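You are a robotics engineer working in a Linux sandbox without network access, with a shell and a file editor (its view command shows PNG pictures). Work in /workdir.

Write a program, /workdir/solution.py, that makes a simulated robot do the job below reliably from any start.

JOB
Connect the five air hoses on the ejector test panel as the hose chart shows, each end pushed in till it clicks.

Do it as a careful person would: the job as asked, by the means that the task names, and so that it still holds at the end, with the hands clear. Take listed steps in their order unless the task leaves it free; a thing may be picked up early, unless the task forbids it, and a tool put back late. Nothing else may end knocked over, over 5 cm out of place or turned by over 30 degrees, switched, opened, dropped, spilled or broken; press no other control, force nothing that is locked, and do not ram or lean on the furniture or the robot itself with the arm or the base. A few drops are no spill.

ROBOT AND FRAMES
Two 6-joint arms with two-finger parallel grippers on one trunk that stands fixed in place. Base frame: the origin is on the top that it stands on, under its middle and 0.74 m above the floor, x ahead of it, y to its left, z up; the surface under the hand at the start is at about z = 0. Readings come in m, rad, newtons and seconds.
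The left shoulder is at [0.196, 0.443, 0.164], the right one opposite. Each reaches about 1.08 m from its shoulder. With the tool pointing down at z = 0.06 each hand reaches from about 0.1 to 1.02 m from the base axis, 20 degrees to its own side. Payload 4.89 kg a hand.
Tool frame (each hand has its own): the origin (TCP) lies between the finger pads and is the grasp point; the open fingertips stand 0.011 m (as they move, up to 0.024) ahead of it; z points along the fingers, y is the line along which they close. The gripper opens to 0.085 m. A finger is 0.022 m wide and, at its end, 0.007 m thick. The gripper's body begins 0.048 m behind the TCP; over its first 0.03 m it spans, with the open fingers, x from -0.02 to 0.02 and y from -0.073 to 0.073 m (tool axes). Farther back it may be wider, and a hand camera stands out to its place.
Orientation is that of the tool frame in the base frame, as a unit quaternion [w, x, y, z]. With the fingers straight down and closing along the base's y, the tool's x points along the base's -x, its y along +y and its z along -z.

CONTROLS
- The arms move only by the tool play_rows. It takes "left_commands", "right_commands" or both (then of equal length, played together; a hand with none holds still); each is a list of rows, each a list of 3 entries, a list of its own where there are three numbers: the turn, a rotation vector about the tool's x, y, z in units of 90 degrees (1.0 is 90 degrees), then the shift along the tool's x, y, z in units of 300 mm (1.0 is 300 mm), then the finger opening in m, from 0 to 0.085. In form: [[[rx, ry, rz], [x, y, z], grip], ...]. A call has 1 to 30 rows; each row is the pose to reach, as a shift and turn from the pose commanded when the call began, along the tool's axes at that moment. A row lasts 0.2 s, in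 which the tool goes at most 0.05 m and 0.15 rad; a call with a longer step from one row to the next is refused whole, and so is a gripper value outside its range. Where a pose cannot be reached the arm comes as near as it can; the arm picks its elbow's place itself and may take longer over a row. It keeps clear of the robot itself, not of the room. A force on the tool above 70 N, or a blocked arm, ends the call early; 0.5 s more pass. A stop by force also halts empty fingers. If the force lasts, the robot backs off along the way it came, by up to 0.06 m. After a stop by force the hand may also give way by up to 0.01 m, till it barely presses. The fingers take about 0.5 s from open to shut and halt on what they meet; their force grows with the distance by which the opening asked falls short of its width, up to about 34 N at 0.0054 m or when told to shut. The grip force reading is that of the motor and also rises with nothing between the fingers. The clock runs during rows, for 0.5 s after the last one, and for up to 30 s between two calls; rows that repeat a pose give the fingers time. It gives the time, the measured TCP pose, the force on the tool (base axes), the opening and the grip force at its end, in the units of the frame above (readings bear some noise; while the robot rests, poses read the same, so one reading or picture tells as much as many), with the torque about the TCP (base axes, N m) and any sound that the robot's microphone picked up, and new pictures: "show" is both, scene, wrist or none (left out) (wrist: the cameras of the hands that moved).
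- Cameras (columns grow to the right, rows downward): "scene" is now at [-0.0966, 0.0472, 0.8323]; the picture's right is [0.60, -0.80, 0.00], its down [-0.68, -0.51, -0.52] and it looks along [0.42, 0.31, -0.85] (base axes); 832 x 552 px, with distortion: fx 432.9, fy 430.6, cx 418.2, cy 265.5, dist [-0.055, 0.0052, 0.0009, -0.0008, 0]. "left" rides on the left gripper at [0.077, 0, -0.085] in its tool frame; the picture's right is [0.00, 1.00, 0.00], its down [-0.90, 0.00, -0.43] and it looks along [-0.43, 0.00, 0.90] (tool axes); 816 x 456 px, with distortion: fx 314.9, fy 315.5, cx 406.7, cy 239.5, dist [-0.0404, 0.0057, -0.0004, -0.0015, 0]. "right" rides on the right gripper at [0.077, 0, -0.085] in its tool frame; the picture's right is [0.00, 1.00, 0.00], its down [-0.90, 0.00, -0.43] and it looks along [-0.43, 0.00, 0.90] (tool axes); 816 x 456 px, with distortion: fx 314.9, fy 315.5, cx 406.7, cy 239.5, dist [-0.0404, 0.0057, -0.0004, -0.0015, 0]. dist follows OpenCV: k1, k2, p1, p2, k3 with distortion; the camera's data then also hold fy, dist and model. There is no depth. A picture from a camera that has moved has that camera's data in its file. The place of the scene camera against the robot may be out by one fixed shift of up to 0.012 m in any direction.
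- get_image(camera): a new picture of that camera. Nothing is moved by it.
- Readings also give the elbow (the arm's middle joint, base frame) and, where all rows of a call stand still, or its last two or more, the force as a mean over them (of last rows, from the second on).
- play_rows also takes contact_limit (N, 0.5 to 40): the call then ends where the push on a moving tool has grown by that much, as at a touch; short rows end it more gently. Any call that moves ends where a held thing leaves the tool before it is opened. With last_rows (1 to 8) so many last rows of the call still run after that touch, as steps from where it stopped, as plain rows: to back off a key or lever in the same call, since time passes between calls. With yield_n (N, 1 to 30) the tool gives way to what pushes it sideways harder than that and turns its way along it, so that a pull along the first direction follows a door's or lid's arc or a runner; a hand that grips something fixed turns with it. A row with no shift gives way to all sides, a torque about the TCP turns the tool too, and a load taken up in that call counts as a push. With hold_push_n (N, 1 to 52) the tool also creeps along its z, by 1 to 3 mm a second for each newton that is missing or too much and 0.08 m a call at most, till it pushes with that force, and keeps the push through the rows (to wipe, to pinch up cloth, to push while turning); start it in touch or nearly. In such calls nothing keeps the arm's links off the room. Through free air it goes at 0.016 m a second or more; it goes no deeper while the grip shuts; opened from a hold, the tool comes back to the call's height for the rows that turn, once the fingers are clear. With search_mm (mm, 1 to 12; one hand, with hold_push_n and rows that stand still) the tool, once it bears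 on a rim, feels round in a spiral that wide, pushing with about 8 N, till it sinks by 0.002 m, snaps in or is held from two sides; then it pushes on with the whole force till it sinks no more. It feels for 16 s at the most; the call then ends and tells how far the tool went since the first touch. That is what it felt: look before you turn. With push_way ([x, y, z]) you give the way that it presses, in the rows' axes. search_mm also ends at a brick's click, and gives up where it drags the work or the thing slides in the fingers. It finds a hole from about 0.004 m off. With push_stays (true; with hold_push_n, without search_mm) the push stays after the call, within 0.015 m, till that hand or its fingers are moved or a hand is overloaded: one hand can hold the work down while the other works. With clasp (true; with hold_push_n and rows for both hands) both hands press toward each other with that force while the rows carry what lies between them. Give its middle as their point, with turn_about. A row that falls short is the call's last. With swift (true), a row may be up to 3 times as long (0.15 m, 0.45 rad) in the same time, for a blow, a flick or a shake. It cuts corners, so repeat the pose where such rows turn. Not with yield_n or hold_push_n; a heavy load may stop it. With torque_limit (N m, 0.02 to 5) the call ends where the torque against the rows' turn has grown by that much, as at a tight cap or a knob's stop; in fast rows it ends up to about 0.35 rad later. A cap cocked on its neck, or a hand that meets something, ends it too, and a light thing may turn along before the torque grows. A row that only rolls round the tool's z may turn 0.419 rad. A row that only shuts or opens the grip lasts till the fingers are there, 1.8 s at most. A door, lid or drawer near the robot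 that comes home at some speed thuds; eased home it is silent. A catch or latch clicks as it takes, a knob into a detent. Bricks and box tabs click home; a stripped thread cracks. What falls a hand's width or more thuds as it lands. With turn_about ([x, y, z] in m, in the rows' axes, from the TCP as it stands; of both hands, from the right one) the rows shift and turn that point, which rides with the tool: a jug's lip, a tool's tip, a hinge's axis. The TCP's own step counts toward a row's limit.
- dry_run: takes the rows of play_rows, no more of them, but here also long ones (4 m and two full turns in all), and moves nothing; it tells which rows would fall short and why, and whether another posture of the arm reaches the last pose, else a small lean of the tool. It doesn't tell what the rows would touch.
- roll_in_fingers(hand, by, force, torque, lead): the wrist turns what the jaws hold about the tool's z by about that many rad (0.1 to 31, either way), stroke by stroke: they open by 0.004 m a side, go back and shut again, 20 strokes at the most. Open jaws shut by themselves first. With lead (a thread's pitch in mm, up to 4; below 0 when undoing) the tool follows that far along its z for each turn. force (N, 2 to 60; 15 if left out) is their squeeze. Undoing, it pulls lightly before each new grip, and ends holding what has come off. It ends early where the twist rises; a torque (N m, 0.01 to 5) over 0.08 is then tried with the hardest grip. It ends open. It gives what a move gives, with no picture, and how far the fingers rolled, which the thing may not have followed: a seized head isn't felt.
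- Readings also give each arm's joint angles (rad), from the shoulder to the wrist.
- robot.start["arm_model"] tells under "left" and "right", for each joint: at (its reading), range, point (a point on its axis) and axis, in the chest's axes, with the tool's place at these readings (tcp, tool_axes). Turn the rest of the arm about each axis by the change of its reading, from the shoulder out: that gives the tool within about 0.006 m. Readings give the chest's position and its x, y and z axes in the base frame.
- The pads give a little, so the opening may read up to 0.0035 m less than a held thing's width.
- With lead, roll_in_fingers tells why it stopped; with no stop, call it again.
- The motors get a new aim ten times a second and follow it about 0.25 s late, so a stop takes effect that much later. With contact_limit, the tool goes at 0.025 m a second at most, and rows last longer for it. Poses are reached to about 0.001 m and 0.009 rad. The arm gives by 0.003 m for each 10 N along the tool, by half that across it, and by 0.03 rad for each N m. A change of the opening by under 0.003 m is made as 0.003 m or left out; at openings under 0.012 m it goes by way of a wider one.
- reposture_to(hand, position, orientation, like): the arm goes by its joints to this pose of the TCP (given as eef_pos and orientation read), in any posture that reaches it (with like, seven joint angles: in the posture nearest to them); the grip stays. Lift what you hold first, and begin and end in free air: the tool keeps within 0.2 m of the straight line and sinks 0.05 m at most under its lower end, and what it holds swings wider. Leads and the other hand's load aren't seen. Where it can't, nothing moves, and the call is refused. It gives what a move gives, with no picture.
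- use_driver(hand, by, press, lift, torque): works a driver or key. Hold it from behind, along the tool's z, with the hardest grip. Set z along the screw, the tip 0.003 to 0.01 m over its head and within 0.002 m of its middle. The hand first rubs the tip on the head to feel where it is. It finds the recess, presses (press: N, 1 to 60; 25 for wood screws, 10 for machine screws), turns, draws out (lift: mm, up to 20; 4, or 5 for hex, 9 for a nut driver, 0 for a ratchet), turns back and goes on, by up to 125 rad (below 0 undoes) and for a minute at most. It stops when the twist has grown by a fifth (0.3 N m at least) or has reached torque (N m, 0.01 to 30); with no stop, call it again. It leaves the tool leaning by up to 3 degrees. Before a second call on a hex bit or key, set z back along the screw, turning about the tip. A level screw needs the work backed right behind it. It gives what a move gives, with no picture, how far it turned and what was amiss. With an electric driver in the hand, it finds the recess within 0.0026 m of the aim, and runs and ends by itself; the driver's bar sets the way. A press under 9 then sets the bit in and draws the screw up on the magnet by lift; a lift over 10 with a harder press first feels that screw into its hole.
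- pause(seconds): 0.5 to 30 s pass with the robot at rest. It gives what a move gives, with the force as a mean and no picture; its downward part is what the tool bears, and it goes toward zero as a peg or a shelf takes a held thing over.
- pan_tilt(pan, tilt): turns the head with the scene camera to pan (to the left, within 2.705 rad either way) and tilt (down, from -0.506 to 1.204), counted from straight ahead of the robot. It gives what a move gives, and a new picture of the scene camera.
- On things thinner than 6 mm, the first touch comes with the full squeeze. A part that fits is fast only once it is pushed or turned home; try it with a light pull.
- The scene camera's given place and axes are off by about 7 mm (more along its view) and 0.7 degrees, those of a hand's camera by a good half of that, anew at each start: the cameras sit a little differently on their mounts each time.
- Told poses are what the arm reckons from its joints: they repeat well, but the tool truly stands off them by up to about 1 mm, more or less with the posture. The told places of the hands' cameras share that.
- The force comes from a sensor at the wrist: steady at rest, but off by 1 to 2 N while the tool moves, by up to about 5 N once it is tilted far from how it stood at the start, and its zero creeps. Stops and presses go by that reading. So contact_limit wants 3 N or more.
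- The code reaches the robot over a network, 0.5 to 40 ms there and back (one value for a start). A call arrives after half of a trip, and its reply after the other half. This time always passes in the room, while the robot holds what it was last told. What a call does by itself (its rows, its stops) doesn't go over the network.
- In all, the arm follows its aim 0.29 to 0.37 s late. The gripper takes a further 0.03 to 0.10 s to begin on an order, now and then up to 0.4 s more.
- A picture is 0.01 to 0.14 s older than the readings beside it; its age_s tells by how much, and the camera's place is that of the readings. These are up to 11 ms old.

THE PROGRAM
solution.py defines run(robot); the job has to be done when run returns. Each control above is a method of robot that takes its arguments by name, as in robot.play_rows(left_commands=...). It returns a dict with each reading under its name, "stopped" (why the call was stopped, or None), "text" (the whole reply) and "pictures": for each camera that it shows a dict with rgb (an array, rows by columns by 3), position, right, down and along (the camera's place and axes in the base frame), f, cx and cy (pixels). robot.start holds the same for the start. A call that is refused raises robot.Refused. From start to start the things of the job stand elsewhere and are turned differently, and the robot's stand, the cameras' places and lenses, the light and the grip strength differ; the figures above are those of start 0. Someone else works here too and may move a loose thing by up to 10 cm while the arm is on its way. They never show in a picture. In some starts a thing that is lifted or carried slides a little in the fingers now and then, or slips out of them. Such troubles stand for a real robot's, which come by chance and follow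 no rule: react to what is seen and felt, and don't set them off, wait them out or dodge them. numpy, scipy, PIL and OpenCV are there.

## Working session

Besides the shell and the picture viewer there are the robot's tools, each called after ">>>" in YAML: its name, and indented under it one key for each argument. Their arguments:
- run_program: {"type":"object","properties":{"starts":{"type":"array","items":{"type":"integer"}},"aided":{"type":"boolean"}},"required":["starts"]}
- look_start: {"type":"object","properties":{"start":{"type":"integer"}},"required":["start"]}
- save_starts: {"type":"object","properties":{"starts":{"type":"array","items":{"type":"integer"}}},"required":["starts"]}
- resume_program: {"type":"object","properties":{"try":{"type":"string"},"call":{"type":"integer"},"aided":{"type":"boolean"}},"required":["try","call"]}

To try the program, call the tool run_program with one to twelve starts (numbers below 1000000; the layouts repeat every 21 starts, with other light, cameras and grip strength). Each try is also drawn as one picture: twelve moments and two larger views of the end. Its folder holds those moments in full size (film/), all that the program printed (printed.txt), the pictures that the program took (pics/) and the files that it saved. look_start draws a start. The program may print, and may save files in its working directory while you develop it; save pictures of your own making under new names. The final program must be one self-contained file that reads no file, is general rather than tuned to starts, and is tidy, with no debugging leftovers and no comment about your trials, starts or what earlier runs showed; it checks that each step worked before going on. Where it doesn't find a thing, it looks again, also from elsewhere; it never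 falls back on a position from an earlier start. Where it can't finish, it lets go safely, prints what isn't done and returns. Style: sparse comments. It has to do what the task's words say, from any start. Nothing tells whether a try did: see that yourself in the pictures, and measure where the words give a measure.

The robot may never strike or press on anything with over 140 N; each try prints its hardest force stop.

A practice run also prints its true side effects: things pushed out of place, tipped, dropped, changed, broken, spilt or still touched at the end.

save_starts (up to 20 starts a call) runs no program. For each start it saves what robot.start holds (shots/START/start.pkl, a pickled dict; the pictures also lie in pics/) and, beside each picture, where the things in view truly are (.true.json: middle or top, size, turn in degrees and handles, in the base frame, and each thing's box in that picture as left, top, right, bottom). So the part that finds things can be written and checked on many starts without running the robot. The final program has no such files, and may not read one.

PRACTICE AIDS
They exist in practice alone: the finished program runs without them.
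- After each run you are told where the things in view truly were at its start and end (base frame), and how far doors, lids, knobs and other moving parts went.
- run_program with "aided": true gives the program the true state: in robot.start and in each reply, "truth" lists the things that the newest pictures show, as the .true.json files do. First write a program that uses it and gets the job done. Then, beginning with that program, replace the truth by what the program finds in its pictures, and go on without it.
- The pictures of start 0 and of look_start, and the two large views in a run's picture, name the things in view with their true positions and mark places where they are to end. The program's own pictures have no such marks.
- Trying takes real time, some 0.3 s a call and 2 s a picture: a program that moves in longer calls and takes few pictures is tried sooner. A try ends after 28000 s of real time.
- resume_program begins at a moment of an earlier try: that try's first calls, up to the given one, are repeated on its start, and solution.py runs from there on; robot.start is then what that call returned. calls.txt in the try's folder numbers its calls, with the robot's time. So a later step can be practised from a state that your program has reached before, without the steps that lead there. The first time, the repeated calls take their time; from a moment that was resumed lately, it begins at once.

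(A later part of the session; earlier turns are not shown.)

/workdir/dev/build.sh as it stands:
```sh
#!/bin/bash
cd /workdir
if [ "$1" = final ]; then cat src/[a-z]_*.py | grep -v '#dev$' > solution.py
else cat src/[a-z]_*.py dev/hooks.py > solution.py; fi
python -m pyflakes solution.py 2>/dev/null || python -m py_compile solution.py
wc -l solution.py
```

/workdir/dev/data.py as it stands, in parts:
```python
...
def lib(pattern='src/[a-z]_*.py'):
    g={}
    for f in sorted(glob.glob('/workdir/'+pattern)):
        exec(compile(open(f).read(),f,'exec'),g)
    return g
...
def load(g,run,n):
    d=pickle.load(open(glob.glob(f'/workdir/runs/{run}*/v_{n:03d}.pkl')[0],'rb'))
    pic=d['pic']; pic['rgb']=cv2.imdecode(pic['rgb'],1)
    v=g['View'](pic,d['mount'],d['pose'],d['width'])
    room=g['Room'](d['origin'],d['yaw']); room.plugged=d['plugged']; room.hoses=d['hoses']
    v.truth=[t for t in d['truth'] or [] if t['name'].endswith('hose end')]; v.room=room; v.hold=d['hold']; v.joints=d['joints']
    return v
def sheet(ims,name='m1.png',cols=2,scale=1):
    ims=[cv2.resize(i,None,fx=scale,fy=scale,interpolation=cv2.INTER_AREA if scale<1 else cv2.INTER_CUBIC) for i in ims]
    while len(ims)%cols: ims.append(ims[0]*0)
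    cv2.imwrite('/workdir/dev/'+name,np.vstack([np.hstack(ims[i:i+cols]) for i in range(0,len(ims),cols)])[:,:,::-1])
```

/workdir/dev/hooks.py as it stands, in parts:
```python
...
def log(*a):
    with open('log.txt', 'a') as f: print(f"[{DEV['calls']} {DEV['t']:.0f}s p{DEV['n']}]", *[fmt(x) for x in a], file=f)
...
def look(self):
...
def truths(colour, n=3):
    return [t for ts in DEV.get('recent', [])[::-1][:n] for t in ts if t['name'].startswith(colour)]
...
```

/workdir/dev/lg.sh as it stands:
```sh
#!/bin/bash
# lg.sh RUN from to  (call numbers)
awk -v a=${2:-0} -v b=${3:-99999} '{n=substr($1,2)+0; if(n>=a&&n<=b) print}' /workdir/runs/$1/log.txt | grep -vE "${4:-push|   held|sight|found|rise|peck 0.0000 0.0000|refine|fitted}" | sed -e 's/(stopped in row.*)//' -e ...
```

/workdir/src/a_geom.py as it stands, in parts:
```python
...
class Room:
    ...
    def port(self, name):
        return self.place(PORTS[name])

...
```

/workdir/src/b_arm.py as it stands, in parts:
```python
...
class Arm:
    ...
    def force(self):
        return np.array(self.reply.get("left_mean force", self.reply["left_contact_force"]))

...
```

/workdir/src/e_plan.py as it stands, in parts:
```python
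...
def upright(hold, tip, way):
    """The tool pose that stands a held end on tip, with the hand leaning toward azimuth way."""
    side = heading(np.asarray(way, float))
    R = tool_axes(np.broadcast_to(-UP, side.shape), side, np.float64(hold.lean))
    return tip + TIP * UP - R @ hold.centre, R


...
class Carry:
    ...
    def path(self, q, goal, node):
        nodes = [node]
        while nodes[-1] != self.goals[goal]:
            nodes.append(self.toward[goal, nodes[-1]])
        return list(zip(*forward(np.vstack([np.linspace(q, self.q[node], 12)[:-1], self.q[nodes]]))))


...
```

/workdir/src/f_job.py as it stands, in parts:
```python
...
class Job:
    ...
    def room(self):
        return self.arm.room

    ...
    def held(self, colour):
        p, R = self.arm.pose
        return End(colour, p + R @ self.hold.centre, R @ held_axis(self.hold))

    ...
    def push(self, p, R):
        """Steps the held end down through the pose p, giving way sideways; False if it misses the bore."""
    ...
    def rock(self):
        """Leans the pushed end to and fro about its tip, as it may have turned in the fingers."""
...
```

>>> run_program:
  starts: [111,112,113]
  aided: true

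```text
start 111: the program ran to its end; ended at 1019 s after 560 calls; force stops 0; side effects: none; picture: runs/037_start111/film.png
truly, at the start (base frame, m): black hose middle [0.319, 0.721, 0.004]; black hose end middle [0.452, 0.708, 0.006], turned -97.0 degrees; blue hose middle [0.412, 0.641, 0.004]; blue hose end middle [0.277, 0.645, 0.006], turned -90.0 degrees; blue hose end middle [0.546, 0.643, 0.006], turned -90.0 degrees; yellow hose middle [0.478, 0.692, 0.008]; yellow hose end middle [0.344, 0.678, 0.007], turned 95.0 degrees; yellow hose end middle [0.612, 0.703, 0.007], turned 96.0 degrees; blue hose middle [0.295, 0.073, 0.004]; blue hose end middle [0.175, 0.134, 0.006], turned -115.0 degrees; blue hose end middle [0.418, 0.018, 0.006], turned -115.0 degrees; yellow hose middle [0.32, 0.167, 0.004]; yellow hose end middle [0.186, 0.179, 0.007], turned -94.0 degrees; yellow hose end middle [0.454, 0.161, 0.007], turned -94.0 degrees; hose chart middle [0.645, 0.396, 0.133], turned -90.0 degrees; yellow cloth middle [0.344, -0.187, 0.021], its own corners [[0.382, -0.146, 0.055], [0.292, -0.112, 0.03], [0.294, -0.246, 0.005], [0.382, -0.28, 0.014]], 29% lying open
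truly, at the end (base frame, m): black hose middle [0.385, 0.446, 0.144]; black hose end middle [0.394, 0.488, 0.074], turned -167.0 degrees; black hose end middle [0.369, 0.403, 0.07], turned -25.0 degrees; blue hose middle [0.33, 0.32, 0.137]; blue hose end middle [0.32, 0.378, 0.069], turned 119.0 degrees; blue hose end middle [0.345, 0.268, 0.063], turned -115.0 degrees; yellow hose middle [0.275, 0.322, 0.137]; yellow hose end middle [0.275, 0.267, 0.064], turned -81.0 degrees; yellow hose end middle [0.27, 0.379, 0.069], turned 57.0 degrees; blue hose middle [0.331, 0.481, 0.136]; blue hose end middle [0.344, 0.537, 0.063], turned -7.0 degrees; blue hose end middle [0.321, 0.426, 0.069], turned -144.0 degrees; yellow hose middle [0.275, 0.483, 0.137]; yellow hose end middle [0.27, 0.426, 0.069], turned 61.0 degrees; yellow hose end middle [0.275, 0.538, 0.064], turned -3.0 degrees; yellow cloth middle [0.344, -0.187, 0.021], its own corners [[0.382, -0.146, 0.055], [0.292, -0.112, 0.03], [0.294, -0.246, 0.005], [0.382, -0.28, 0.014]], 29% lying open
the yellow end clicked in 2B
the yellow end clicked in RIGHT BACK
the yellow end clicked in 1B
the yellow end clicked in LEFT BACK
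the blue end clicked in 2A
the blue end clicked in RIGHT OUT
the blue end clicked in LEFT OUT
the blue end clicked in 1A
the black end clicked in P
the black end clicked in AIR
all five hoses are connected

start 112: the program ran to its end; ended at 1095 s after 603 calls; force stops 0; side effects: none; picture: runs/037_start112/film.png
truly, at the start (base frame, m): black hose middle [0.501, 0.633, 0.004]; black hose end middle [0.371, 0.667, 0.007], turned -103.0 degrees; black hose end middle [0.632, 0.605, 0.007], turned -103.0 degrees; blue hose middle [0.303, 0.561, 0.009]; blue hose end middle [0.17, 0.547, 0.006], turned 97.0 degrees; blue hose end middle [0.437, 0.577, 0.006], turned 96.0 degrees; yellow hose middle [0.245, 0.583, 0.004]; yellow hose end middle [0.12, 0.631, 0.006], turned -109.0 degrees; yellow hose end middle [0.372, 0.54, 0.006], turned -110.0 degrees; blue hose middle [0.283, 0.038, 0.004]; blue hose end middle [0.157, 0.085, 0.006], turned -108.0 degrees; blue hose end middle [0.409, -0.008, 0.006], turned -112.0 degrees; yellow hose middle [0.411, 0.106, 0.004]; yellow hose end middle [0.279, 0.132, 0.006], turned -98.0 degrees; yellow hose end middle [0.543, 0.083, 0.006], turned -102.0 degrees; yellow cloth middle [0.344, -0.237, 0.021], its own corners [[0.382, -0.196, 0.055], [0.292, -0.162, 0.03], [0.294, -0.296, 0.005], [0.382, -0.33, 0.014]], 29% lying open
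truly, at the end (base frame, m): black hose middle [0.379, 0.393, 0.144]; black hose end middle [0.393, 0.438, 0.074], turned -168.0 degrees; black hose end middle [0.37, 0.352, 0.069], turned -150.0 degrees; blue hose middle [0.325, 0.277, 0.137]; blue hose end middle [0.344, 0.219, 0.064], turned 159.0 degrees; blue hose end middle [0.321, 0.328, 0.069], turned -55.0 degrees; yellow hose middle [0.275, 0.433, 0.137]; yellow hose end middle [0.27, 0.376, 0.069], turned -13.0 degrees; yellow hose end middle [0.275, 0.487, 0.064], turned 20.0 degrees; blue hose middle [0.325, 0.434, 0.137]; blue hose end middle [0.319, 0.376, 0.07], turned 60.0 degrees; blue hose end middle [0.344, 0.488, 0.064], turned -52.0 degrees; yellow hose middle [0.28, 0.275, 0.136]; yellow hose end middle [0.27, 0.329, 0.069], turned -40.0 degrees; yellow hose end middle [0.275, 0.218, 0.063], turned 76.0 degrees; yellow cloth middle [0.344, -0.237, 0.021], its own corners [[0.382, -0.196, 0.055], [0.292, -0.162, 0.03], [0.294, -0.296, 0.005], [0.382, -0.33, 0.014]], 29% lying open
the yellow end clicked in 1B
the yellow end clicked in LEFT BACK
the yellow end clicked in 2B
the yellow end clicked in RIGHT BACK
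the blue end clicked in RIGHT OUT
the blue hose caught on something
the blue end clicked in 2A
the blue end clicked in 1A
the blue end clicked in LEFT OUT
the black end clicked in AIR
the black end clicked in P
all five hoses are connected

start 113: the program ran to its end; ended at 1397 s after 711 calls; force stops 0; side effects: none; picture: runs/037_start113/film.png
truly, at the start (base frame, m): black hose middle [0.398, 0.744, 0.004]; black hose end middle [0.264, 0.751, 0.007], turned -91.0 degrees; black hose end middle [0.532, 0.744, 0.007], turned -91.0 degrees; blue hose middle [0.447, 0.648, 0.004]; blue hose end middle [0.318, 0.611, 0.006], turned -72.0 degrees; blue hose end middle [0.574, 0.691, 0.006], turned -72.0 degrees; yellow hose middle [0.245, 0.607, 0.004]; yellow hose end middle [0.124, 0.549, 0.007], turned -63.0 degrees; yellow hose end middle [0.364, 0.67, 0.007], turned -63.0 degrees; blue hose middle [0.455, 0.104, 0.004]; blue hose end middle [0.322, 0.092, 0.006], turned -83.0 degrees; blue hose end middle [0.588, 0.123, 0.006], turned -83.0 degrees; yellow hose middle [0.304, 0.184, 0.004]; yellow hose end middle [0.174, 0.22, 0.007], turned -104.0 degrees; yellow hose end middle [0.434, 0.154, 0.007], turned -104.0 degrees; yellow cloth middle [0.344, -0.187, 0.021], its own corners [[0.382, -0.146, 0.055], [0.292, -0.112, 0.03], [0.294, -0.246, 0.005], [0.382, -0.28, 0.014]], 29% lying open
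truly, at the end (base frame, m): black hose middle [0.412, 0.414, 0.102]; black hose end middle [0.394, 0.485, 0.074], turned -166.0 degrees; black hose end middle [0.438, 0.33, 0.016], turned -164.0 degrees; blue hose middle [0.33, 0.321, 0.137]; blue hose end middle [0.32, 0.379, 0.07], turned 150.0 degrees; blue hose end middle [0.345, 0.268, 0.063], turned -110.0 degrees; yellow hose middle [0.268, 0.321, 0.137]; yellow hose end middle [0.27, 0.379, 0.069], turned 141.0 degrees; yellow hose end middle [0.275, 0.267, 0.064], turned -164.0 degrees; blue hose middle [0.311, 0.482, 0.128]; blue hose end middle [0.32, 0.426, 0.07], turned -156.0 degrees; yellow hose middle [0.276, 0.483, 0.137]; yellow hose end middle [0.271, 0.426, 0.07], turned 61.0 degrees; yellow cloth middle [0.344, -0.187, 0.021], its own corners [[0.382, -0.146, 0.055], [0.292, -0.112, 0.03], [0.294, -0.246, 0.005], [0.382, -0.28, 0.014]], 29% lying open; laundry tray middle [0.275, -0.255, 0.015], turned -90.0 degrees; hose chart middle [0.642, 0.402, 0.133], turned -90.0 degrees
the yellow end clicked in 2B
the yellow end clicked in RIGHT BACK
the yellow end clicked in 1B
the yellow end has moved
the yellow end clicked in LEFT BACK
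the blue end clicked in 2A
the blue end clicked in RIGHT OUT
the blue end clicked in LEFT OUT
the blue end clicked in 1A
the black end did not click in AIR
the black hose caught on something
no black hose was found within reach
no black hose was found within reach
no black hose was found within reach
no black hose was found within reach
no black hose was found within reach
not done: the black hose from P to AIR
```

```bash
cd /workdir; grep -n "STEP (black" runs/037_start113/log.txt | head -3; dev/lg.sh 037_start113 470 640 'rise|fitted|inspect|found|refine' | cut -c1-200 | head -90
```

```text
300:[456 840s p118] STEP (black, (P, AIR)) None 0
369:[556 1037s p133] STEP (black, (P, AIR)) AIR 1
382:[574 1064s p137] STEP (black, (P, AIR)) None 2
[473 881s p124]   closed 0.0127 39.7000 [ 1.1  -1.43  3.06] [ 0.0001 -0.0003  0.0012]
[473 881s p124]   hold ([0.0001 0.     0.0239], 0.7834)
[474 881s p125]    held err [-0.   0.3  2.7] yaw 145/-124.0 tilt 90.2/90
[481 908s p127]    held err [-0.4  1.9 -0.2] yaw 129/-164.0 tilt 0.3/1 (true flop 7 reach 0.170 dz -0.049) belief 1.5108
[481 908s p127]   flop -100.0000 now None None best (P, 16) 0.7648
[488 929s p129]    held err [ 2.1 -0.5 -0.1] yaw -88/65.0 tilt 0.1/1 (true flop -2 reach 0.168 dz -0.057) belief 1.3961
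[488 929s p129]   flop 0.0000 now (P, 16) 13.1735 best (AIR, 29) 2.4084
[496 952s p131]    held err [-1.4  2.5  0.4] yaw 99/-165.0 tilt 0.0/2 (true flop -1 reach 0.170 dz -0.056) belief 1.3961
[496 952s p131]   flop 0.0000 now (AIR, 29) 2.4084 best (AIR, 29) 2.4084
[498 956s p132]    held err [-1.   2.5 -0.1] yaw 99/-165.0 tilt 0.0/2 (true flop -1 reach 0.178 dz -0.045)
[498 956s p132]    sight 0.3420 -1.0628 0.6436 0.0410
[500 959s p133]    held err [-0.2  1.5 -0.1] yaw 136/-167.0 tilt 0.1/6 (true flop -1 reach 0.165 dz -0.071)
[500 959s p133]    sight -0.0554 -1.6390 0.3801 0.0485
[500 959s p133]   seat AIR way 110.0000 mouth-port [-0.1157  0.8849 -0.618 ]
[500 959s p133]     peck 0.0000 0.0000
[503 963s p133]      push [0.4577 0.295  1.1505] [-0.4  -0.23  0.79] set()
[504 964s p133]      push [-0.4423 -0.305  -0.2495] [-0.59 -0.12  0.73] set()
[505 965s p133]      push [-0.6423 -0.205  -0.9495] [-0.49 -0.17  1.15] set()
[506 967s p133]      push [-0.0423 -0.405  -1.6495] [-0.04 -0.64  3.34] set()
[507 968s p133]      push [ 0.7577 -0.605  -2.1495] [ 1.69 -2.19  5.18] set()
[508 969s p133]      push [ 0.6577 -0.505  -2.8495] [ 1.43 -0.77  7.22] set()
[509 970s p133]      push [ 0.6577 -0.505  -3.9495] [ 1.35 -0.93  9.16] set()
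[510 972s p133]      push [ 0.6577 -0.505  -3.9495] [ 1.35 -0.97  9.04] set()
[511 973s p133]      push [ 0.8577 -0.405  -4.4495] [-1.49  0.4  12.38] set()
[512 974s p133]      push [ 1.0577 -0.305  -4.7495] [-1.79 -0.2  15.28] set()
[513 975s p133]      push [ 0.8577 -0.405  -5.6495] [-0.03 -2.33 18.43] set()
[514 977s p133]      push [ 0.9577 -0.405  -5.7495] [-1.99 -1.07 20.17] set()
[515 978s p133]      push [ 0.9577 -0.705  -5.9495] [-0.01 -0.43 22.74] set()
[516 979s p133]      push [ 0.6577 -0.705  -6.6495] [ 1.82 -2.32 25.18] set()
[517 980s p133]      push [ 1.1577 -0.805  -7.3495] [-1.56 -2.38 25.53] set()
[518 982s p133]      push [ 0.8577 -0.805  -7.8495] [-0.49 -1.05 25.8 ] set()
[519 983s p133]      push [ 0.9577 -0.805  -9.2495] [-0.31 -0.87 26.02] set()
[520 984s p133]      push [  0.9577  -1.105  -10.4495] [-0.2  -0.68 26.16] set()
[521 986s p133]      push [  1.1577  -0.805  -10.9495] [ 0.04 -0.47 26.11] set()
[522 987s p133]      push [  1.0577  -1.205  -12.4495] [ 0.36 -0.04 26.67] set()
[523 988s p133]      rock -0.0800 [ 3.72  0.61 28.69] set()
[524 990s p133]      rock 0.0800 [ 0.31  7.33 20.71] set()
[525 993s p133]      rock -0.1600 [ 5.23 -0.72 28.96] set()
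[526 996s p133]      rock 0.1600 [-3.11 12.32 16.28] set()
[527 998s p133]      rock 0.0000 [ 0.63  5.18 19.37] set()
[532 1004s p133]      shoulder [ 0.5    -0.3    -0.7946] [0.12 0.05 1.98] 0.0053 set()
[533 1006s p133]      shoulder [ 0.5     0.1    -1.8946] [-0.06 -0.51  5.07] 0.0053 set()
[534 1007s p133]      shoulder [ 0.1     0.4    -2.6946] [-0.24 -0.1   8.48] 0.0053 set()
[535 1008s p133]      shoulder [ 0.4     0.6    -4.1946] [-0.44 -0.11  7.88] 0.0053 set()
[536 1010s p133]      shoulder [ 0.1     2.5    -5.3946] [-2.58  3.35  7.79] 0.0047 set()
[537 1011s p133]      shoulder [ 0.      2.2    -5.7946] [-2.21  4.29 11.29] 0.0047 set()
[538 1012s p133]      shoulder [ 0.1     2.2    -6.4946] [-2.53  3.67 14.55] 0.0047 set()
[539 1013s p133]      shoulder [ 0.      2.5    -7.5946] [-2.44  4.48 17.45] 0.0047 set()
[540 1015s p133]      shoulder [ 0.2     2.5    -8.1946] [-2.31  4.09 19.35] 0.0047 set()
[541 1016s p133]      shoulder [ 0.4     2.8    -9.1946] [-4.02  5.08 22.64] 0.0047 set()
[542 1017s p133]      shoulder [ 0.2     3.     -9.6946] [-3.66  3.27 26.31] 0.0047 set()
[543 1018s p133]      shoulder [ 0.3     2.8    -9.8946] [-4.96  3.57 30.77] 0.0047 set()
[544 1020s p133]      shoulder [  0.       3.3    -10.6946] [-3.6   2.87 33.65] 0.0047 set()
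[545 1021s p133]      shoulder [  0.2      4.     -11.2946] [-5.9   3.48 37.96] 0.0047 set()
[546 1022s p133]      wiggle [  0.6      3.9    -11.2946] [-12.57   5.47  39.55] 0.0047 set()
[547 1023s p133]      wiggle [  0.7      4.9    -11.8946] [-7.51  1.9  37.3 ] 0.0047 set()
[548 1025s p133]      wiggle [ -0.5      5.     -12.1946] [-2.41  1.2  34.37] 0.0047 set()
[549 1026s p133]      wiggle [ -1.5      3.9    -12.2946] [-0.78  4.2  35.06] 0.0053 set()
[550 1027s p133]      wiggle [ -1.       3.1    -11.5946] [-4.23  7.12 36.09] 0.0053 set()
[551 1028s p133]      wiggle [ -0.3      2.8    -11.1946] [-10.62   5.85  38.45] 0.0053 set()
[555 1036s p133] SETBACK the black end did not click in AIR
[556 1037s p133] STEP (black, (P, AIR)) AIR 1
[556 1037s p133]   replug out -70.0000 way 60.0000 outlook 2.2675
[560 1046s p135]   grip 0.1916 [0.3986 0.4992 0.0929] lean 0.6100 depth 0.0095 skew 0.0000 roll [0.5   0.866 0.   ] back [0.5   0.866 0.   ]
[562 1049s p136]   standoff [0.3935 0.4862 0.0735] [ 0.0464 -0.1257 -0.991 ] (0.6731, 0.9231, 0.8182) err [-0.5  1.2 -0.5] yaw -70/-169.0 tilt 7.7/8
[567 1056s p136]   closed 0.0127 39.8000 [ 2.33 -0.5   0.43] [ 0.0005 -0.0002  0.0004]
[567 1056s p136]   hold ([-0.0009  0.      0.0225], 0.6088)
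[568 1056s p137]    held err [-0.3  1.2 -0.2] yaw -69/-169.0 tilt 7.6/8
[570 1060s p137]       !! stopped in row 1 (left hand): the force on th () [0.3981 0.5003 0.1151] F [-0.9  2.8  6.8] M [-0.01  0.07  0.03]
[570 1060s p137] SETBACK the black hose caught on something
[571 1061s p137]       !! stopped in row 2 (left hand): the force on th () [0.3993 0.5009 0.1149] F [0.1 4.  0.6] M [ 0.05  0.1  -0.04]
[574 1064s p137] STEP (black, (P, AIR)) None 2
[605 1144s p150] STEP (black, (P, AIR)) None 3
[633 1211s p163] STEP (black, (P, AIR)) None 4
```

```bash
cd /workdir; dev/lg.sh 037_start113 456 473 'rise|fitted|inspect' | cut -c1-200; awk '$1>=567&&$1<=573{print $1,$4,$6,$7,$8,$18,$19,$20}' runs/037_start113/force.txt; cat > dev/s1.py <<'E'
way=np.radians(110); mouth=room.port('AIR')+[-0.000116,0.000885,-0.000618]
p,R=upright(job.hold,mouth,way)
_play=arm.play
def play(*a,**k):
    r=_play(*a,**k); arm.look()
    log('      truth', [(t['centre'],t['tilt']) for t in truths('black',1) if t['centre'][2]>0.05], 'mine', job.held('black').centre, arm.force)
    return r
arm.play=play
job.push(p,R); job.rock()
E
python dev/resume.py 037_start113 133 dev/s1.py
```

```text
[456 840s p118]   traced 1.0000 [0.3446 0.535  0.0573] [-0.0928 -0.0899 -0.9916] err [ 0.6 -2.  -5.7] yaw -136/-5.0 tilt 7.4/4
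[456 840s p118]   arc [-0.6003  0.5528 -0.8951]
[456 840s p118] STEP (black, (P, AIR)) None 0
[463 861s p121]   found [0.2615 0.7505 0.0075] [-0.9999  0.0165  0.    ] err [-2.5 -0.5  0.5] yaw 179/-91.0 tilt 90.0/90
[463 861s p121]   found [0.5311 0.7444 0.0075] [ 0.9998 -0.0222  0.    ] err [-0.9  0.4  0.5] yaw -1/-91.0 tilt 90.0/90
[467 872s p123]   refine [0.2618 0.7504 0.0065] [-0.9997  0.0211 -0.0151] (1.0000, 0.9434) err [-2.2 -0.6 -0.5] yaw 179/-91.0 tilt 89.1/90
[467 872s p123]   grip 2.8250 [0.2768 0.7435 0.0246] lean 0.7850 depth 0.0076 skew -0.6000 roll [0. 0. 1.] back [0. 0. 1.]
[469 874s p124]   standoff [0.2618 0.7504 0.0065] [-0.9998  0.0185 -0.0086] (1.0000, 0.9245, 0.9636) err [-2.2 -0.6 -0.5] yaw 179/-91.0 tilt 89.5/90
[473 881s p124]   closed 0.0127 39.7000 [ 1.1  -1.43  3.06] [ 0.0001 -0.0003  0.0012]
[473 881s p124]   hold ([0.0001 0.     0.0239], 0.7834)
567 0.0127 0.3997 0.5001 0.0905 2.33 -0.5 0.43
569 0.0127 0.3979 0.4992 0.1037 -1.2 3.0 -26.0
570 0.0047 0.3981 0.5003 0.1151 -0.9 2.8 6.8
571 0.0047 0.3993 0.5009 0.1149 0.1 4.0 0.6
572 0.0316 0.4004 0.4998 0.1144 0.23 0.79 -0.4
573 0.0316 0.4002 0.5 0.1386 0.7 0.6 -0.8
1849 solution.py
```

>>> resume_program:
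  try: "037_start113"
  call: 501
  aided: true

```text
start 113: the program ran to its end; ended at 981 s after 32 calls; force stops 0; side effects: hose black air end0 is still touched; hose blue two a is still touched; picture: runs/038_start113/film.png
truly, at the start (base frame, m): black hose middle [0.398, 0.744, 0.004]; black hose end middle [0.264, 0.751, 0.007], turned -91.0 degrees; black hose end middle [0.532, 0.744, 0.007], turned -91.0 degrees; blue hose middle [0.447, 0.648, 0.004]; blue hose end middle [0.318, 0.611, 0.006], turned -72.0 degrees; blue hose end middle [0.574, 0.691, 0.006], turned -72.0 degrees; yellow hose middle [0.245, 0.607, 0.004]; yellow hose end middle [0.124, 0.549, 0.007], turned -63.0 degrees; yellow hose end middle [0.364, 0.67, 0.007], turned -63.0 degrees; blue hose middle [0.455, 0.104, 0.004]; blue hose end middle [0.322, 0.092, 0.006], turned -83.0 degrees; blue hose end middle [0.588, 0.123, 0.006], turned -83.0 degrees; yellow hose middle [0.304, 0.184, 0.004]; yellow hose end middle [0.174, 0.22, 0.007], turned -104.0 degrees; yellow hose end middle [0.434, 0.154, 0.007], turned -104.0 degrees; yellow cloth middle [0.344, -0.187, 0.021], its own corners [[0.382, -0.146, 0.055], [0.292, -0.112, 0.03], [0.294, -0.246, 0.005], [0.382, -0.28, 0.014]], 29% lying open
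truly, at the end (base frame, m): black hose middle [0.415, 0.408, 0.102]; black hose end middle [0.393, 0.487, 0.073], turned -167.0 degrees; black hose end middle [0.442, 0.324, 0.016], turned -162.0 degrees; blue hose middle [0.33, 0.321, 0.137]; blue hose end middle [0.345, 0.268, 0.063], turned -110.0 degrees; yellow hose middle [0.269, 0.321, 0.137]; yellow hose end middle [0.27, 0.379, 0.069], turned 141.0 degrees; yellow hose end middle [0.275, 0.267, 0.064], turned -164.0 degrees; blue hose middle [0.309, 0.479, 0.124]; blue hose end middle [0.344, 0.537, 0.063], turned -7.0 degrees; blue hose end middle [0.321, 0.426, 0.07], turned -152.0 degrees; yellow hose middle [0.276, 0.483, 0.137]; yellow hose end middle [0.271, 0.426, 0.07], turned 61.0 degrees; hose chart middle [0.642, 0.402, 0.133], turned -90.0 degrees; yellow cloth middle [0.344, -0.187, 0.021], its own corners [[0.382, -0.146, 0.055], [0.292, -0.112, 0.03], [0.294, -0.246, 0.005], [0.382, -0.28, 0.014]], 29% lying open; laundry tray middle [0.275, -0.255, 0.015], turned -90.0 degrees
```

```bash
cd /workdir; grep -E "truth|!!" runs/038_start113/log.txt | cut -c1-170; python - <<'E'
import sys; sys.path.insert(0,'dev')
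from data import *
g=lib('src/[a-e]_*.py')
ims=[]
for n in (125,127,131,132,133):
    v=load(g,'037_start113',n); ims.append(v.rgb[215:400,340:475].copy())
for n in (1,4,6,8,10):
    v=load(g,'038_start113',n); ims.append(v.rgb[215:400,340:475].copy())
sheet(ims,cols=5,scale=2.4)
E
```

```text
[2 960s p1]       truth (((0.3920, 0.4870, 0.0850), 6)) mine [0.3918 0.4885 0.0853] [1.2  1.61 1.43]
[4 962s p2]       truth (((0.3930, 0.4870, 0.0850), 6)) mine [0.392  0.4887 0.0856] [1.38 1.62 1.46]
[6 963s p3]       truth (((0.3930, 0.4870, 0.0850), 6)) mine [0.392  0.4888 0.0848] [1.25 1.44 1.46]
[8 964s p4]       truth (((0.3930, 0.4870, 0.0830), 6)) mine [0.3921 0.489  0.083 ] [1.05 1.61 1.32]
[10 966s p5]       truth (((0.3920, 0.4870, 0.0820), 6)) mine [0.3919 0.4888 0.0822] [1.03 1.53 1.48]
[12 967s p6]       truth (((0.3930, 0.4870, 0.0810), 6)) mine [0.3922 0.4891 0.0814] [1.37 0.38 4.88]
[14 968s p7]       truth (((0.3930, 0.4870, 0.0810), 6)) mine [0.3924 0.489  0.0812] [ 1.75 -0.09  7.01]
[16 970s p8]       truth (((0.3930, 0.4860, 0.0800), 4)) mine [0.3924 0.4886 0.0804] [4.23 0.46 7.75]
[18 971s p9]       truth (((0.3930, 0.4860, 0.0790), 3)) mine [0.3928 0.4885 0.0796] [ 1.16 -0.55 10.69]
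[20 972s p10]       truth (((0.3930, 0.4860, 0.0780), 3)) mine [0.3927 0.4886 0.0785] [ 2.76  0.65 11.21]
[22 974s p11]       truth (((0.3930, 0.4860, 0.0780), 4)) mine [0.3927 0.4887 0.0781] [ 0.64  2.25 13.13]
[24 975s p12]       truth (((0.3930, 0.4860, 0.0780), 4)) mine [0.3927 0.4885 0.0777] [ 0.12  1.99 15.72]
[26 976s p13]       truth (((0.3930, 0.4870, 0.0770), 3)) mine [0.3926 0.4886 0.0776] [ 2.02 -0.21 17.27]
[28 978s p14]       truth (((0.3930, 0.4870, 0.0770), 3)) mine [0.3926 0.4886 0.0767] [ 0.07  0.83 19.98]
[30 979s p15]       truth (((0.3930, 0.4870, 0.0750), 4)) mine [0.3926 0.4886 0.0749] [ 0.21  1.55 14.84]
[31 980s p15]       !! None (heard: snap) [0.3868 0.5045 0.0901] F [ 0.64  2.16 12.29] M [-0.22  0.19 -0.04]
[32 980s p16]       truth (((0.3930, 0.4870, 0.0730), 4)) mine [0.3927 0.4888 0.0731] [ 0.64  2.16 12.29]
```

View /workdir/dev/m1.png

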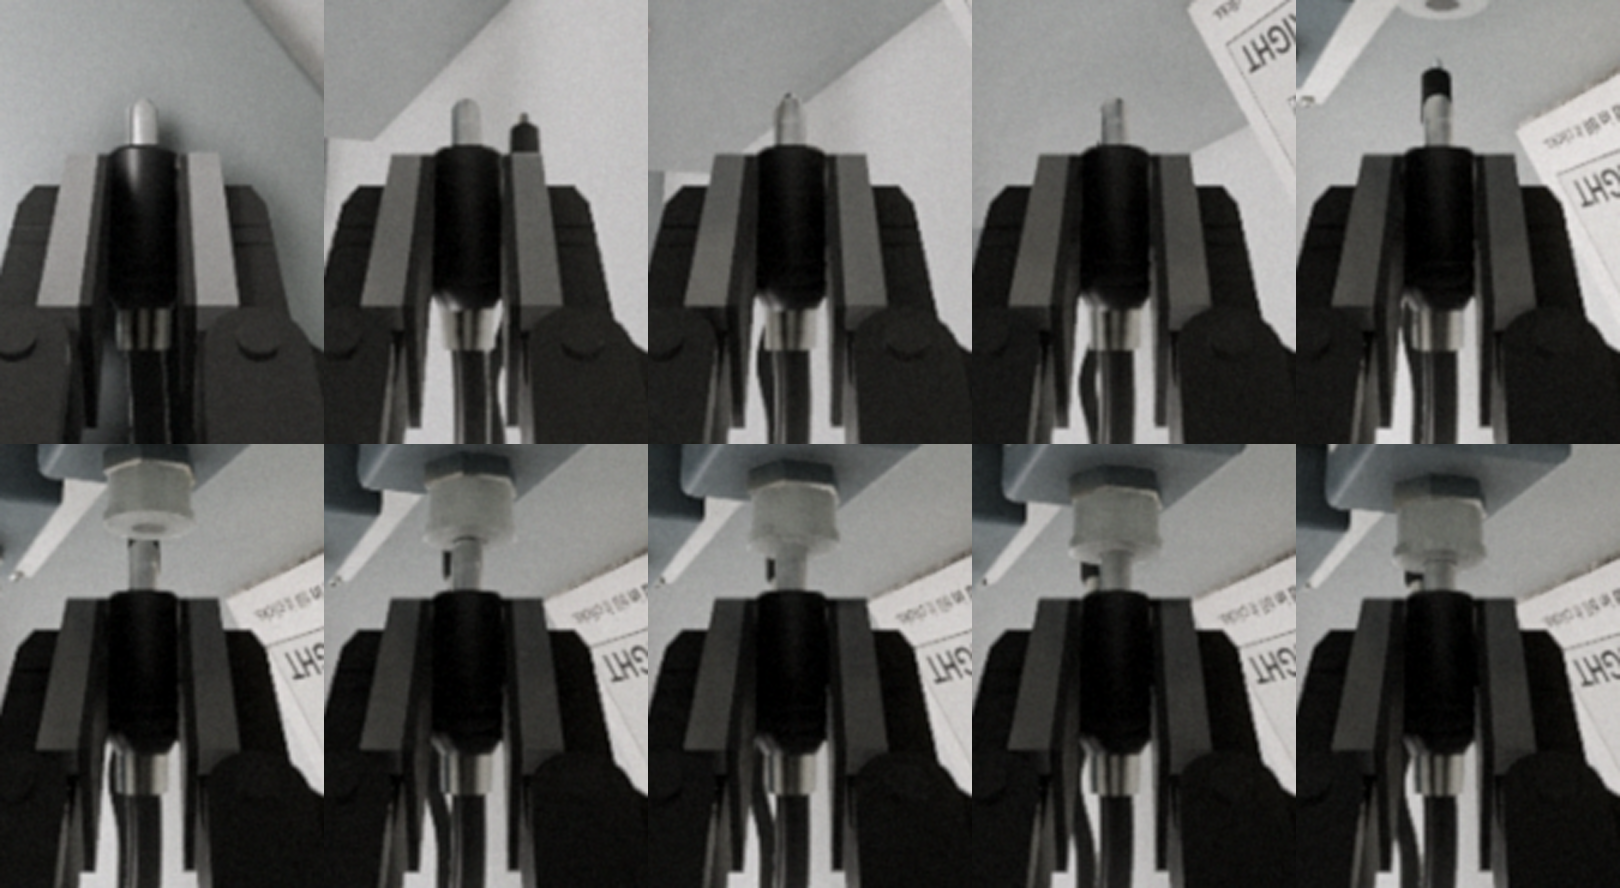

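```bash
cd /workdir; cat > dev/s1.py <<'E'
arm.look()
print([(t['centre'],t['tilt']) for t in truths('black',1) if t['centre'][2]>0.05], 'mine', job.held('black').centre, arm.force)
E
python dev/resume.py 037_start113 133 dev/s1.py
```

```text
1849 solution.py
```

>>> resume_program:
  try: "037_start113"
  call: 516
  aided: true

```text
start 113: the program ran to its end; ended at 978 s after 1 calls; force stops 0; side effects: hose black air end0 is still touched; hose blue two a is still touched; picture: runs/039_start113/film.png
truly, at the start (base frame, m): black hose middle [0.398, 0.744, 0.004]; black hose end middle [0.264, 0.751, 0.007], turned -91.0 degrees; black hose end middle [0.532, 0.744, 0.007], turned -91.0 degrees; blue hose middle [0.447, 0.648, 0.004]; blue hose end middle [0.318, 0.611, 0.006], turned -72.0 degrees; blue hose end middle [0.574, 0.691, 0.006], turned -72.0 degrees; yellow hose middle [0.245, 0.607, 0.004]; yellow hose end middle [0.124, 0.549, 0.007], turned -63.0 degrees; yellow hose end middle [0.364, 0.67, 0.007], turned -63.0 degrees; blue hose middle [0.455, 0.104, 0.004]; blue hose end middle [0.322, 0.092, 0.006], turned -83.0 degrees; blue hose end middle [0.588, 0.123, 0.006], turned -83.0 degrees; yellow hose middle [0.304, 0.184, 0.004]; yellow hose end middle [0.174, 0.22, 0.007], turned -104.0 degrees; yellow hose end middle [0.434, 0.154, 0.007], turned -104.0 degrees; yellow cloth middle [0.344, -0.187, 0.021], its own corners [[0.382, -0.146, 0.055], [0.292, -0.112, 0.03], [0.294, -0.246, 0.005], [0.382, -0.28, 0.014]], 29% lying open
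truly, at the end (base frame, m): black hose middle [0.415, 0.406, 0.103]; black hose end middle [0.393, 0.486, 0.077], turned -168.0 degrees; black hose end middle [0.442, 0.322, 0.016], turned -162.0 degrees; blue hose middle [0.33, 0.321, 0.137]; blue hose end middle [0.345, 0.268, 0.063], turned -110.0 degrees; yellow hose middle [0.269, 0.321, 0.137]; yellow hose end middle [0.27, 0.379, 0.069], turned 141.0 degrees; yellow hose end middle [0.275, 0.267, 0.064], turned -164.0 degrees; blue hose middle [0.311, 0.478, 0.127]; blue hose end middle [0.344, 0.537, 0.063], turned -7.0 degrees; blue hose end middle [0.321, 0.426, 0.07], turned -151.0 degrees; yellow hose middle [0.276, 0.483, 0.137]; yellow hose end middle [0.271, 0.426, 0.07], turned 61.0 degrees; hose chart middle [0.642, 0.402, 0.133], turned -90.0 degrees; yellow cloth middle [0.344, -0.187, 0.021], its own corners [[0.382, -0.146, 0.055], [0.292, -0.112, 0.03], [0.294, -0.246, 0.005], [0.382, -0.28, 0.014]], 29% lying open; laundry tray middle [0.275, -0.255, 0.015], turned -90.0 degrees
[([0.393, 0.486, 0.077], 6)] mine [0.3929 0.4876 0.0774] [ 1.62  1.44 23.25]
```

>>> resume_program:
  try: "037_start113"
  call: 528
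  aided: true

```text
start 113: the program ran to its end; ended at 998 s after 1 calls; force stops 0; side effects: hose black air end0 is still touched; hose blue two a is still touched; picture: runs/040_start113/film.png
truly, at the start (base frame, m): black hose middle [0.398, 0.744, 0.004]; black hose end middle [0.264, 0.751, 0.007], turned -91.0 degrees; black hose end middle [0.532, 0.744, 0.007], turned -91.0 degrees; blue hose middle [0.447, 0.648, 0.004]; blue hose end middle [0.318, 0.611, 0.006], turned -72.0 degrees; blue hose end middle [0.574, 0.691, 0.006], turned -72.0 degrees; yellow hose middle [0.245, 0.607, 0.004]; yellow hose end middle [0.124, 0.549, 0.007], turned -63.0 degrees; yellow hose end middle [0.364, 0.67, 0.007], turned -63.0 degrees; blue hose middle [0.455, 0.104, 0.004]; blue hose end middle [0.322, 0.092, 0.006], turned -83.0 degrees; blue hose end middle [0.588, 0.123, 0.006], turned -83.0 degrees; yellow hose middle [0.304, 0.184, 0.004]; yellow hose end middle [0.174, 0.22, 0.007], turned -104.0 degrees; yellow hose end middle [0.434, 0.154, 0.007], turned -104.0 degrees; yellow cloth middle [0.344, -0.187, 0.021], its own corners [[0.382, -0.146, 0.055], [0.292, -0.112, 0.03], [0.294, -0.246, 0.005], [0.382, -0.28, 0.014]], 29% lying open
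truly, at the end (base frame, m): black hose middle [0.409, 0.411, 0.104]; black hose end middle [0.393, 0.487, 0.076], turned -170.0 degrees; black hose end middle [0.431, 0.327, 0.016], turned -166.0 degrees; blue hose middle [0.33, 0.321, 0.137]; blue hose end middle [0.345, 0.268, 0.063], turned -110.0 degrees; yellow hose middle [0.268, 0.321, 0.137]; yellow hose end middle [0.27, 0.379, 0.069], turned 141.0 degrees; yellow hose end middle [0.275, 0.267, 0.064], turned -164.0 degrees; blue hose middle [0.306, 0.485, 0.121]; blue hose end middle [0.344, 0.538, 0.063], turned -12.0 degrees; blue hose end middle [0.32, 0.427, 0.07], turned -156.0 degrees; yellow hose middle [0.276, 0.483, 0.137]; yellow hose end middle [0.271, 0.426, 0.07], turned 61.0 degrees; hose chart middle [0.642, 0.402, 0.133], turned -90.0 degrees; yellow cloth middle [0.344, -0.187, 0.021], its own corners [[0.382, -0.146, 0.055], [0.292, -0.112, 0.03], [0.294, -0.246, 0.005], [0.382, -0.28, 0.014]], 29% lying open; laundry tray middle [0.275, -0.255, 0.015], turned -90.0 degrees
[([0.393, 0.487, 0.076], 1)] mine [0.3926 0.4886 0.0692] [ 0.63  5.18 19.37]
```

>>> resume_program:
  try: "037_start113"
  call: 536
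  aided: true

```text
start 113: the program ran to its end; ended at 1008 s after 1 calls; force stops 0; side effects: hose black air is still touched; picture: runs/041_start113/film.png
truly, at the start (base frame, m): black hose middle [0.398, 0.744, 0.004]; black hose end middle [0.264, 0.751, 0.007], turned -91.0 degrees; black hose end middle [0.532, 0.744, 0.007], turned -91.0 degrees; blue hose middle [0.447, 0.648, 0.004]; blue hose end middle [0.318, 0.611, 0.006], turned -72.0 degrees; blue hose end middle [0.574, 0.691, 0.006], turned -72.0 degrees; yellow hose middle [0.245, 0.607, 0.004]; yellow hose end middle [0.124, 0.549, 0.007], turned -63.0 degrees; yellow hose end middle [0.364, 0.67, 0.007], turned -63.0 degrees; blue hose middle [0.455, 0.104, 0.004]; blue hose end middle [0.322, 0.092, 0.006], turned -83.0 degrees; blue hose end middle [0.588, 0.123, 0.006], turned -83.0 degrees; yellow hose middle [0.304, 0.184, 0.004]; yellow hose end middle [0.174, 0.22, 0.007], turned -104.0 degrees; yellow hose end middle [0.434, 0.154, 0.007], turned -104.0 degrees; yellow cloth middle [0.344, -0.187, 0.021], its own corners [[0.382, -0.146, 0.055], [0.292, -0.112, 0.03], [0.294, -0.246, 0.005], [0.382, -0.28, 0.014]], 29% lying open
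truly, at the end (base frame, m): black hose middle [0.434, 0.418, 0.1]; black hose end middle [0.393, 0.487, 0.075], turned -168.0 degrees; black hose end middle [0.494, 0.351, 0.016], turned -131.0 degrees; blue hose middle [0.33, 0.321, 0.137]; blue hose end middle [0.32, 0.379, 0.07], turned 150.0 degrees; blue hose end middle [0.345, 0.268, 0.063], turned -110.0 degrees; yellow hose middle [0.268, 0.321, 0.137]; yellow hose end middle [0.27, 0.379, 0.069], turned 141.0 degrees; yellow hose end middle [0.275, 0.267, 0.064], turned -164.0 degrees; blue hose middle [0.311, 0.482, 0.128]; blue hose end middle [0.344, 0.538, 0.063], turned -13.0 degrees; blue hose end middle [0.32, 0.427, 0.07], turned -156.0 degrees; yellow hose middle [0.276, 0.483, 0.137]; yellow hose end middle [0.271, 0.426, 0.07], turned 61.0 degrees; yellow hose end middle [0.275, 0.538, 0.063], turned 21.0 degrees; hose chart middle [0.642, 0.402, 0.133], turned -90.0 degrees
[([0.393, 0.487, 0.075], 3)] mine [0.3925 0.4888 0.1002] [1.15 1.79 6.99]
```

```bash
cd /workdir; for f in runs/0[12][0-9]_*/log.txt runs/03[017]_*/log.txt; do awk -v r=$(dirname $f) '/closed/{g=$6} /  seat /{if(s)print r,port,"grip",g0,"pecks",pk,"maxF",mx,"rock",rk,"sh",sh,"wg",wg,"snap:",sn; s=1;port=$5$6;pk=0;rk=0;sh=0;wg=0;mx=0;sn="-";g0=g} /peck/{pk++} / push /{n=split($0,a,"[][]"); split(a[6],b," "); if(b[3]>mx)mx=b[3]; if($0~/snap/&&sn=="-")sn="push"} / rock /{rk++; if($0~/snap/&&sn=="-")sn="rock"} / shoulder /{sh++; if($0~/snap/&&sn=="-")sn="shoulder"} /wiggle/{wg++; if($0~/snap/&&sn=="-")sn="wiggle"} END{if(s)print r,port,"grip",g0,"pecks",pk,"maxF",mx,"rock",rk,"sh",sh,"wg",wg,"snap:",sn}' $f; done > dev/seats.txt; wc -l dev/seats.txt; grep -v "pecks 1 .*snap: push" dev/seats.txt | sed 's/runs.//' ; echo; awk '$NF=="push"{print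 int($4/3)*3, $8}' dev/seats.txt | sort -n | awk '{n[$1]++; s[$1]+=$2; if($2>m[$1])m[$1]=$2} END{for(k in n) print k,n[k],s[k]/n[k],m[k]}' | sort -n;  awk '$NF=="push"{print int($8)}' dev/seats.txt | sort -n | uniq -c | tr '\n' ';'
```

```text
399 dev/seats.txt
017_start5 1Away grip 33.0000 pecks 2 maxF 25.89 rock 0 sh 11 wg 6 snap: -
017_start7 2Bway grip 41.7000 pecks 2 maxF 19.56 rock 0 sh 4 wg 6 snap: -
021_start15 LEFTBACK grip 38.1000 pecks 2 maxF 21.52 rock 0 sh 0 wg 0 snap: push
021_start15 LEFTOUT grip 38.5000 pecks 3 maxF 22.4 rock 4 sh 0 wg 0 snap: -
021_start7 1Bway grip 41.9000 pecks 2 maxF 17.05 rock 0 sh 0 wg 0 snap: push
021_start7 LEFTOUT grip 41.8000 pecks 1 maxF 31.08 rock 1 sh 0 wg 0 snap: rock
021_start7 Pway grip 42.0000 pecks 2 maxF 23.3 rock 0 sh 0 wg 0 snap: push
023_start10 RIGHTOUT grip 31.5000 pecks 2 maxF 18.17 rock 0 sh 0 wg 0 snap: push
026_start11 1Bway grip 43.9000 pecks 3 maxF 28.61 rock 4 sh 0 wg 0 snap: rock
026_start15 Pway grip 39.1000 pecks 4 maxF 18.47 rock 0 sh 0 wg 0 snap: push
029_start19 RIGHTBACK grip 42.6000 pecks 2 maxF 15.44 rock 0 sh 0 wg 0 snap: push
029_start19 Pway grip 42.4000 pecks 2 maxF 27.29 rock 1 sh 0 wg 0 snap: rock
031_start105 1Bway grip 32.5000 pecks 1 maxF 30.15 rock 3 sh 0 wg 0 snap: -
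031_start105 1Bway grip 32.8000 pecks 2 maxF 16.13 rock 0 sh 0 wg 0 snap: push
031_start108 2Bway grip 39.9000 pecks 2 maxF 18.57 rock 0 sh 0 wg 0 snap: push
031_start110 AIRway grip 38.9000 pecks 2 maxF 25.6 rock 0 sh 0 wg 0 snap: push
037_start113 AIRway grip 39.7000 pecks 1 maxF 26.67 rock 5 sh 14 wg 6 snap: -

27 42 17.3317 21.38
30 101 17.2672 21.04
33 71 16.9818 20.85
36 88 17.4943 25.6
39 48 17.2721 21.88
42 41 17.5417 25.88
      3 14;     40 15;    116 16;    143 17;     73 18;      5 19;      3 20;      5 21;      1 23;      2 25;
```

```bash
cd /workdir; grep -B16 -A3 "SETBACK" runs/037_start112/log.txt | cut -c1-200; grep -B9 -A8 "SETBACK the yellow" runs/037_start113/log.txt | cut -c1-200; cat > dev/t32.py <<'E'
import numpy as np,sys,glob
np.set_printoptions(precision=3,suppress=True,linewidth=170)
for d in sys.argv[1:]:
    rows=[l.split() for l in open(f'/workdir/runs/{d}/force.txt')]
    tag=np.array([r[-1] for r in rows]); a=np.array([[float(x) for x in r[:-1]] for r in rows])
    ok=(np.char.find(tag,'tour')>=0)&(a[:,4]==1)
    t=a[ok,1]; R=a[ok,8:17].reshape(-1,3,3); F=a[ok,17:20]; M=a[ok,20:23]
    print(d,ok.sum(),'raw rms',np.sqrt((F**2).mean(0)))
    Ft=np.einsum('nji,nj->ni',R,F); g=R[:,2,:]
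    for name,X in (('b+g',np.c_[np.ones(len(t)),g]),('b+g+t',np.c_[np.ones(len(t)),g,t/1000]),('b+g+t+t2',np.c_[np.ones(len(t)),g,t/1000,(t/1000)**2])):
        c=np.linalg.lstsq(X,Ft,rcond=None)[0]; r=Ft-X@c; print('  ',name,np.sqrt((r**2).mean(0)),np.abs(r).max()); 
        if name=='b+g+t': print(c.T)
E
python dev/t32.py 037_start111 037_start112 037_start113
```

```text
[292 536s p72]    rise 0 25 0.0000
[293 538s p72] STEP (blue, (2A, RIGHT OUT)) RIGHT OUT 0
[299 548s p75]   traced 0.9630 [0.3644 0.0483 0.0139] [ 0.0776 -0.5337 -0.8421] err [ 1.4 -0.7 -2.1] yaw -82/-143.0 tilt 32.6/32
[299 548s p75]   fitted (0.7778, 1.0000, 0.9429) err [-0.4  0.7  0.9] yaw -86/-143.0 tilt 30.9/32
[299 548s p75]   plan second 3.8685 out -83.8560 0.1691
[303 557s p77]   refine [0.3623 0.0483 0.0156] [ 0.0487 -0.5203 -0.8526] (1.0000, 1.0000) err [-0.7 -0.7 -0.4] yaw -85/-143.0 tilt 31.5/32
[303 557s p77]   plan second 3.8989 out -84.0066 0.1704
[303 557s p77]   grip 0.0000 [0.3528 0.049  0.0363] lean 0.6100 depth 0.0095 skew 0.0000 roll [-0.6464 -0.6671  0.3702] back [-0.6464 -0.6671  0.3702]
[305 560s p78]   standoff [0.3624 0.0485 0.0152] [ 0.0484 -0.5186 -0.8536] (1.0000, 1.0000, 0.9455) err [-0.6 -0.5 -0.8] yaw -85/-143.0 tilt 31.4/32
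[308 565s p78]   closed 0.0127 33.2000 [ 1.86 -2.16  1.5 ] [0.     0.     0.0001]
[308 565s p78]   hold ([-0.0005  0.      0.023 ], 0.6044)
[309 565s p79]    held err [-0.6 -0.6 -0.3] yaw -85/-144.0 tilt 31.3/33
[310 568s p79]       carry [0.3648 0.0749 0.0809] [-0.38 -0.25 -0.72] 0.8516
[311 571s p79]       carry [0.3764 0.1056 0.1223] [-0.48  0.55 -0.82] 1.0979
[312 574s p79]       carry [0.4289 0.1368 0.1216] [-2.28  1.55 -1.42] 3.1012
[313 577s p79]       carry [0.4572 0.1899 0.1218] [-4.08  2.55 -2.02] 5.2182
[313 577s p79] SETBACK the blue hose caught on something
[319 592s p79]    rise 0 25 0.0000
[321 595s p79] STEP (blue, (2A, RIGHT OUT)) RIGHT OUT 1
[327 603s p82]   traced 1.0000 [0.3596 0.053  0.0163] [-0.0512 -0.5189 -0.8533] err [-2.4 -0.   0.3] yaw -96/-145.0 tilt 31.4/28
[176 328s p49]   traced 1.0000 [0.2138 0.5923 0.016 ] [-0.1367  0.5244 -0.8404] err [0.8 2.3 0. ] yaw 105/-24.0 tilt 32.8/31
[176 328s p49]   fitted (0.9423, 0.8810, 0.7105) err [-1.5  0.4  0.6] yaw 109/-24.0 tilt 30.7/31
[176 328s p49]   plan second 2.6301 out 109.3683 0.1739
[180 340s p51]   refine [0.2114 0.599  0.0252] [-0.1801  0.4609 -0.869 ] (0.8704, 0.5000) err [-6.6  3.   9.2] yaw 111/-29.0 tilt 29.7/32
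[182 346s p52]   refine [0.213  0.5923 0.0122] [-0.1861  0.4784 -0.8582] (0.9808, 0.0000, 0.7500) err [-5.  -2.7 -3.8] yaw 111/-28.0 tilt 30.9/32
[182 346s p52]   plan second 2.5261 out 108.6969 0.1753
[182 346s p52]   grip 2.0588 [0.2123 0.5941 0.0394] lean 0.6100 depth 0.0095 skew 0.0000 roll [-0.3095  0.8005  0.5133] back [-0.3095  0.8005  0.5133]
[184 349s p53]   standoff [0.213  0.5922 0.0124] [-0.1859  0.4767 -0.8592] (1.0000, 0.7308, 0.0000) err [-23.  -13.8  -2.6] yaw 111/-42.0 tilt 30.8/35
[184 349s p53]   standoff alone [0.213  0.5923 0.0167] [-0.1861  0.4784 -0.8582] 0.0000 err [-23.  -13.7   1.7] yaw 111/-42.0 tilt 30.9/35
[184 349s p53] SETBACK the yellow end has moved
[184 349s p53]    rise 2 25 0.0040
[186 353s p53] STEP (yellow, (1B, LEFT BACK)) 1B 1
[192 366s p56]   traced 1.0000 [0.2389 0.6039 0.0113] [-0.043   0.5499 -0.8341] err [-2.1  1.9 -4.7] yaw 94/-41.0 tilt 33.5/32
[192 366s p56]   fitted (1.0000, 0.9778, 0.7895) err [-0.9  0.1  0.1] yaw 97/-41.0 tilt 32.4/32
[192 366s p56]   plan second 2.5391 out 99.4023 0.1782
[196 378s p58]   refine [0.2403 0.6027 0.0158] [-0.0693  0.5245 -0.8486] (0.9630, 0.8571) err [-0.7  0.7 -0.2] yaw 98/-41.0 tilt 31.9/32
[196 378s p58]   plan second 2.4008 out 99.3079 0.1788
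[196 378s p58]   grip 0.8709 [0.251  0.6041 0.0369] lean 0.7850 depth 0.0095 skew 0.0000 roll [0.6239 0.6866 0.3734] back [0.6239 0.6866 0.3734]
037_start111 81 raw rms [1.641 1.271 0.973]
   b+g [0.933 0.994 0.698] 3.342378365098801
   b+g+t [0.92  0.993 0.69 ] 3.111801825512086
[[ 1.128 -3.508 -0.741  1.693  0.508]
 [-2.164  0.983 -2.689 -2.434 -0.166]
 [-5.75   0.272  0.02  -5.951  0.34 ]]
   b+g+t+t2 [0.913 0.993 0.688] 3.1157874609391207
037_start112 83 raw rms [1.761 1.337 0.537]
   b+g [0.788 1.058 0.717] 2.6768138423963084
   b+g+t [0.787 1.058 0.716] 2.676347327460613
[[ 2.64   3.262 -0.251  2.755 -0.123]
 [ 1.264 -0.076  2.48   1.334 -0.004]
 [11.251  0.522  0.58  11.619 -0.129]]
   b+g+t+t2 [0.787 1.058 0.711] 2.6640119231405834
037_start113 138 raw rms [0.28  0.881 0.335]
   b+g [0.472 0.391 0.401] 1.079809605869586
   b+g+t [0.469 0.39  0.4  ] 1.1332044106521435
[[ 0.016 -0.781  0.987  0.116  0.11 ]
 [-0.849 -1.209 -0.531 -0.926  0.044]
 [-2.389  0.191 -0.276 -2.327  0.056]]
   b+g+t+t2 [0.469 0.389 0.399] 1.1369735580699987
```

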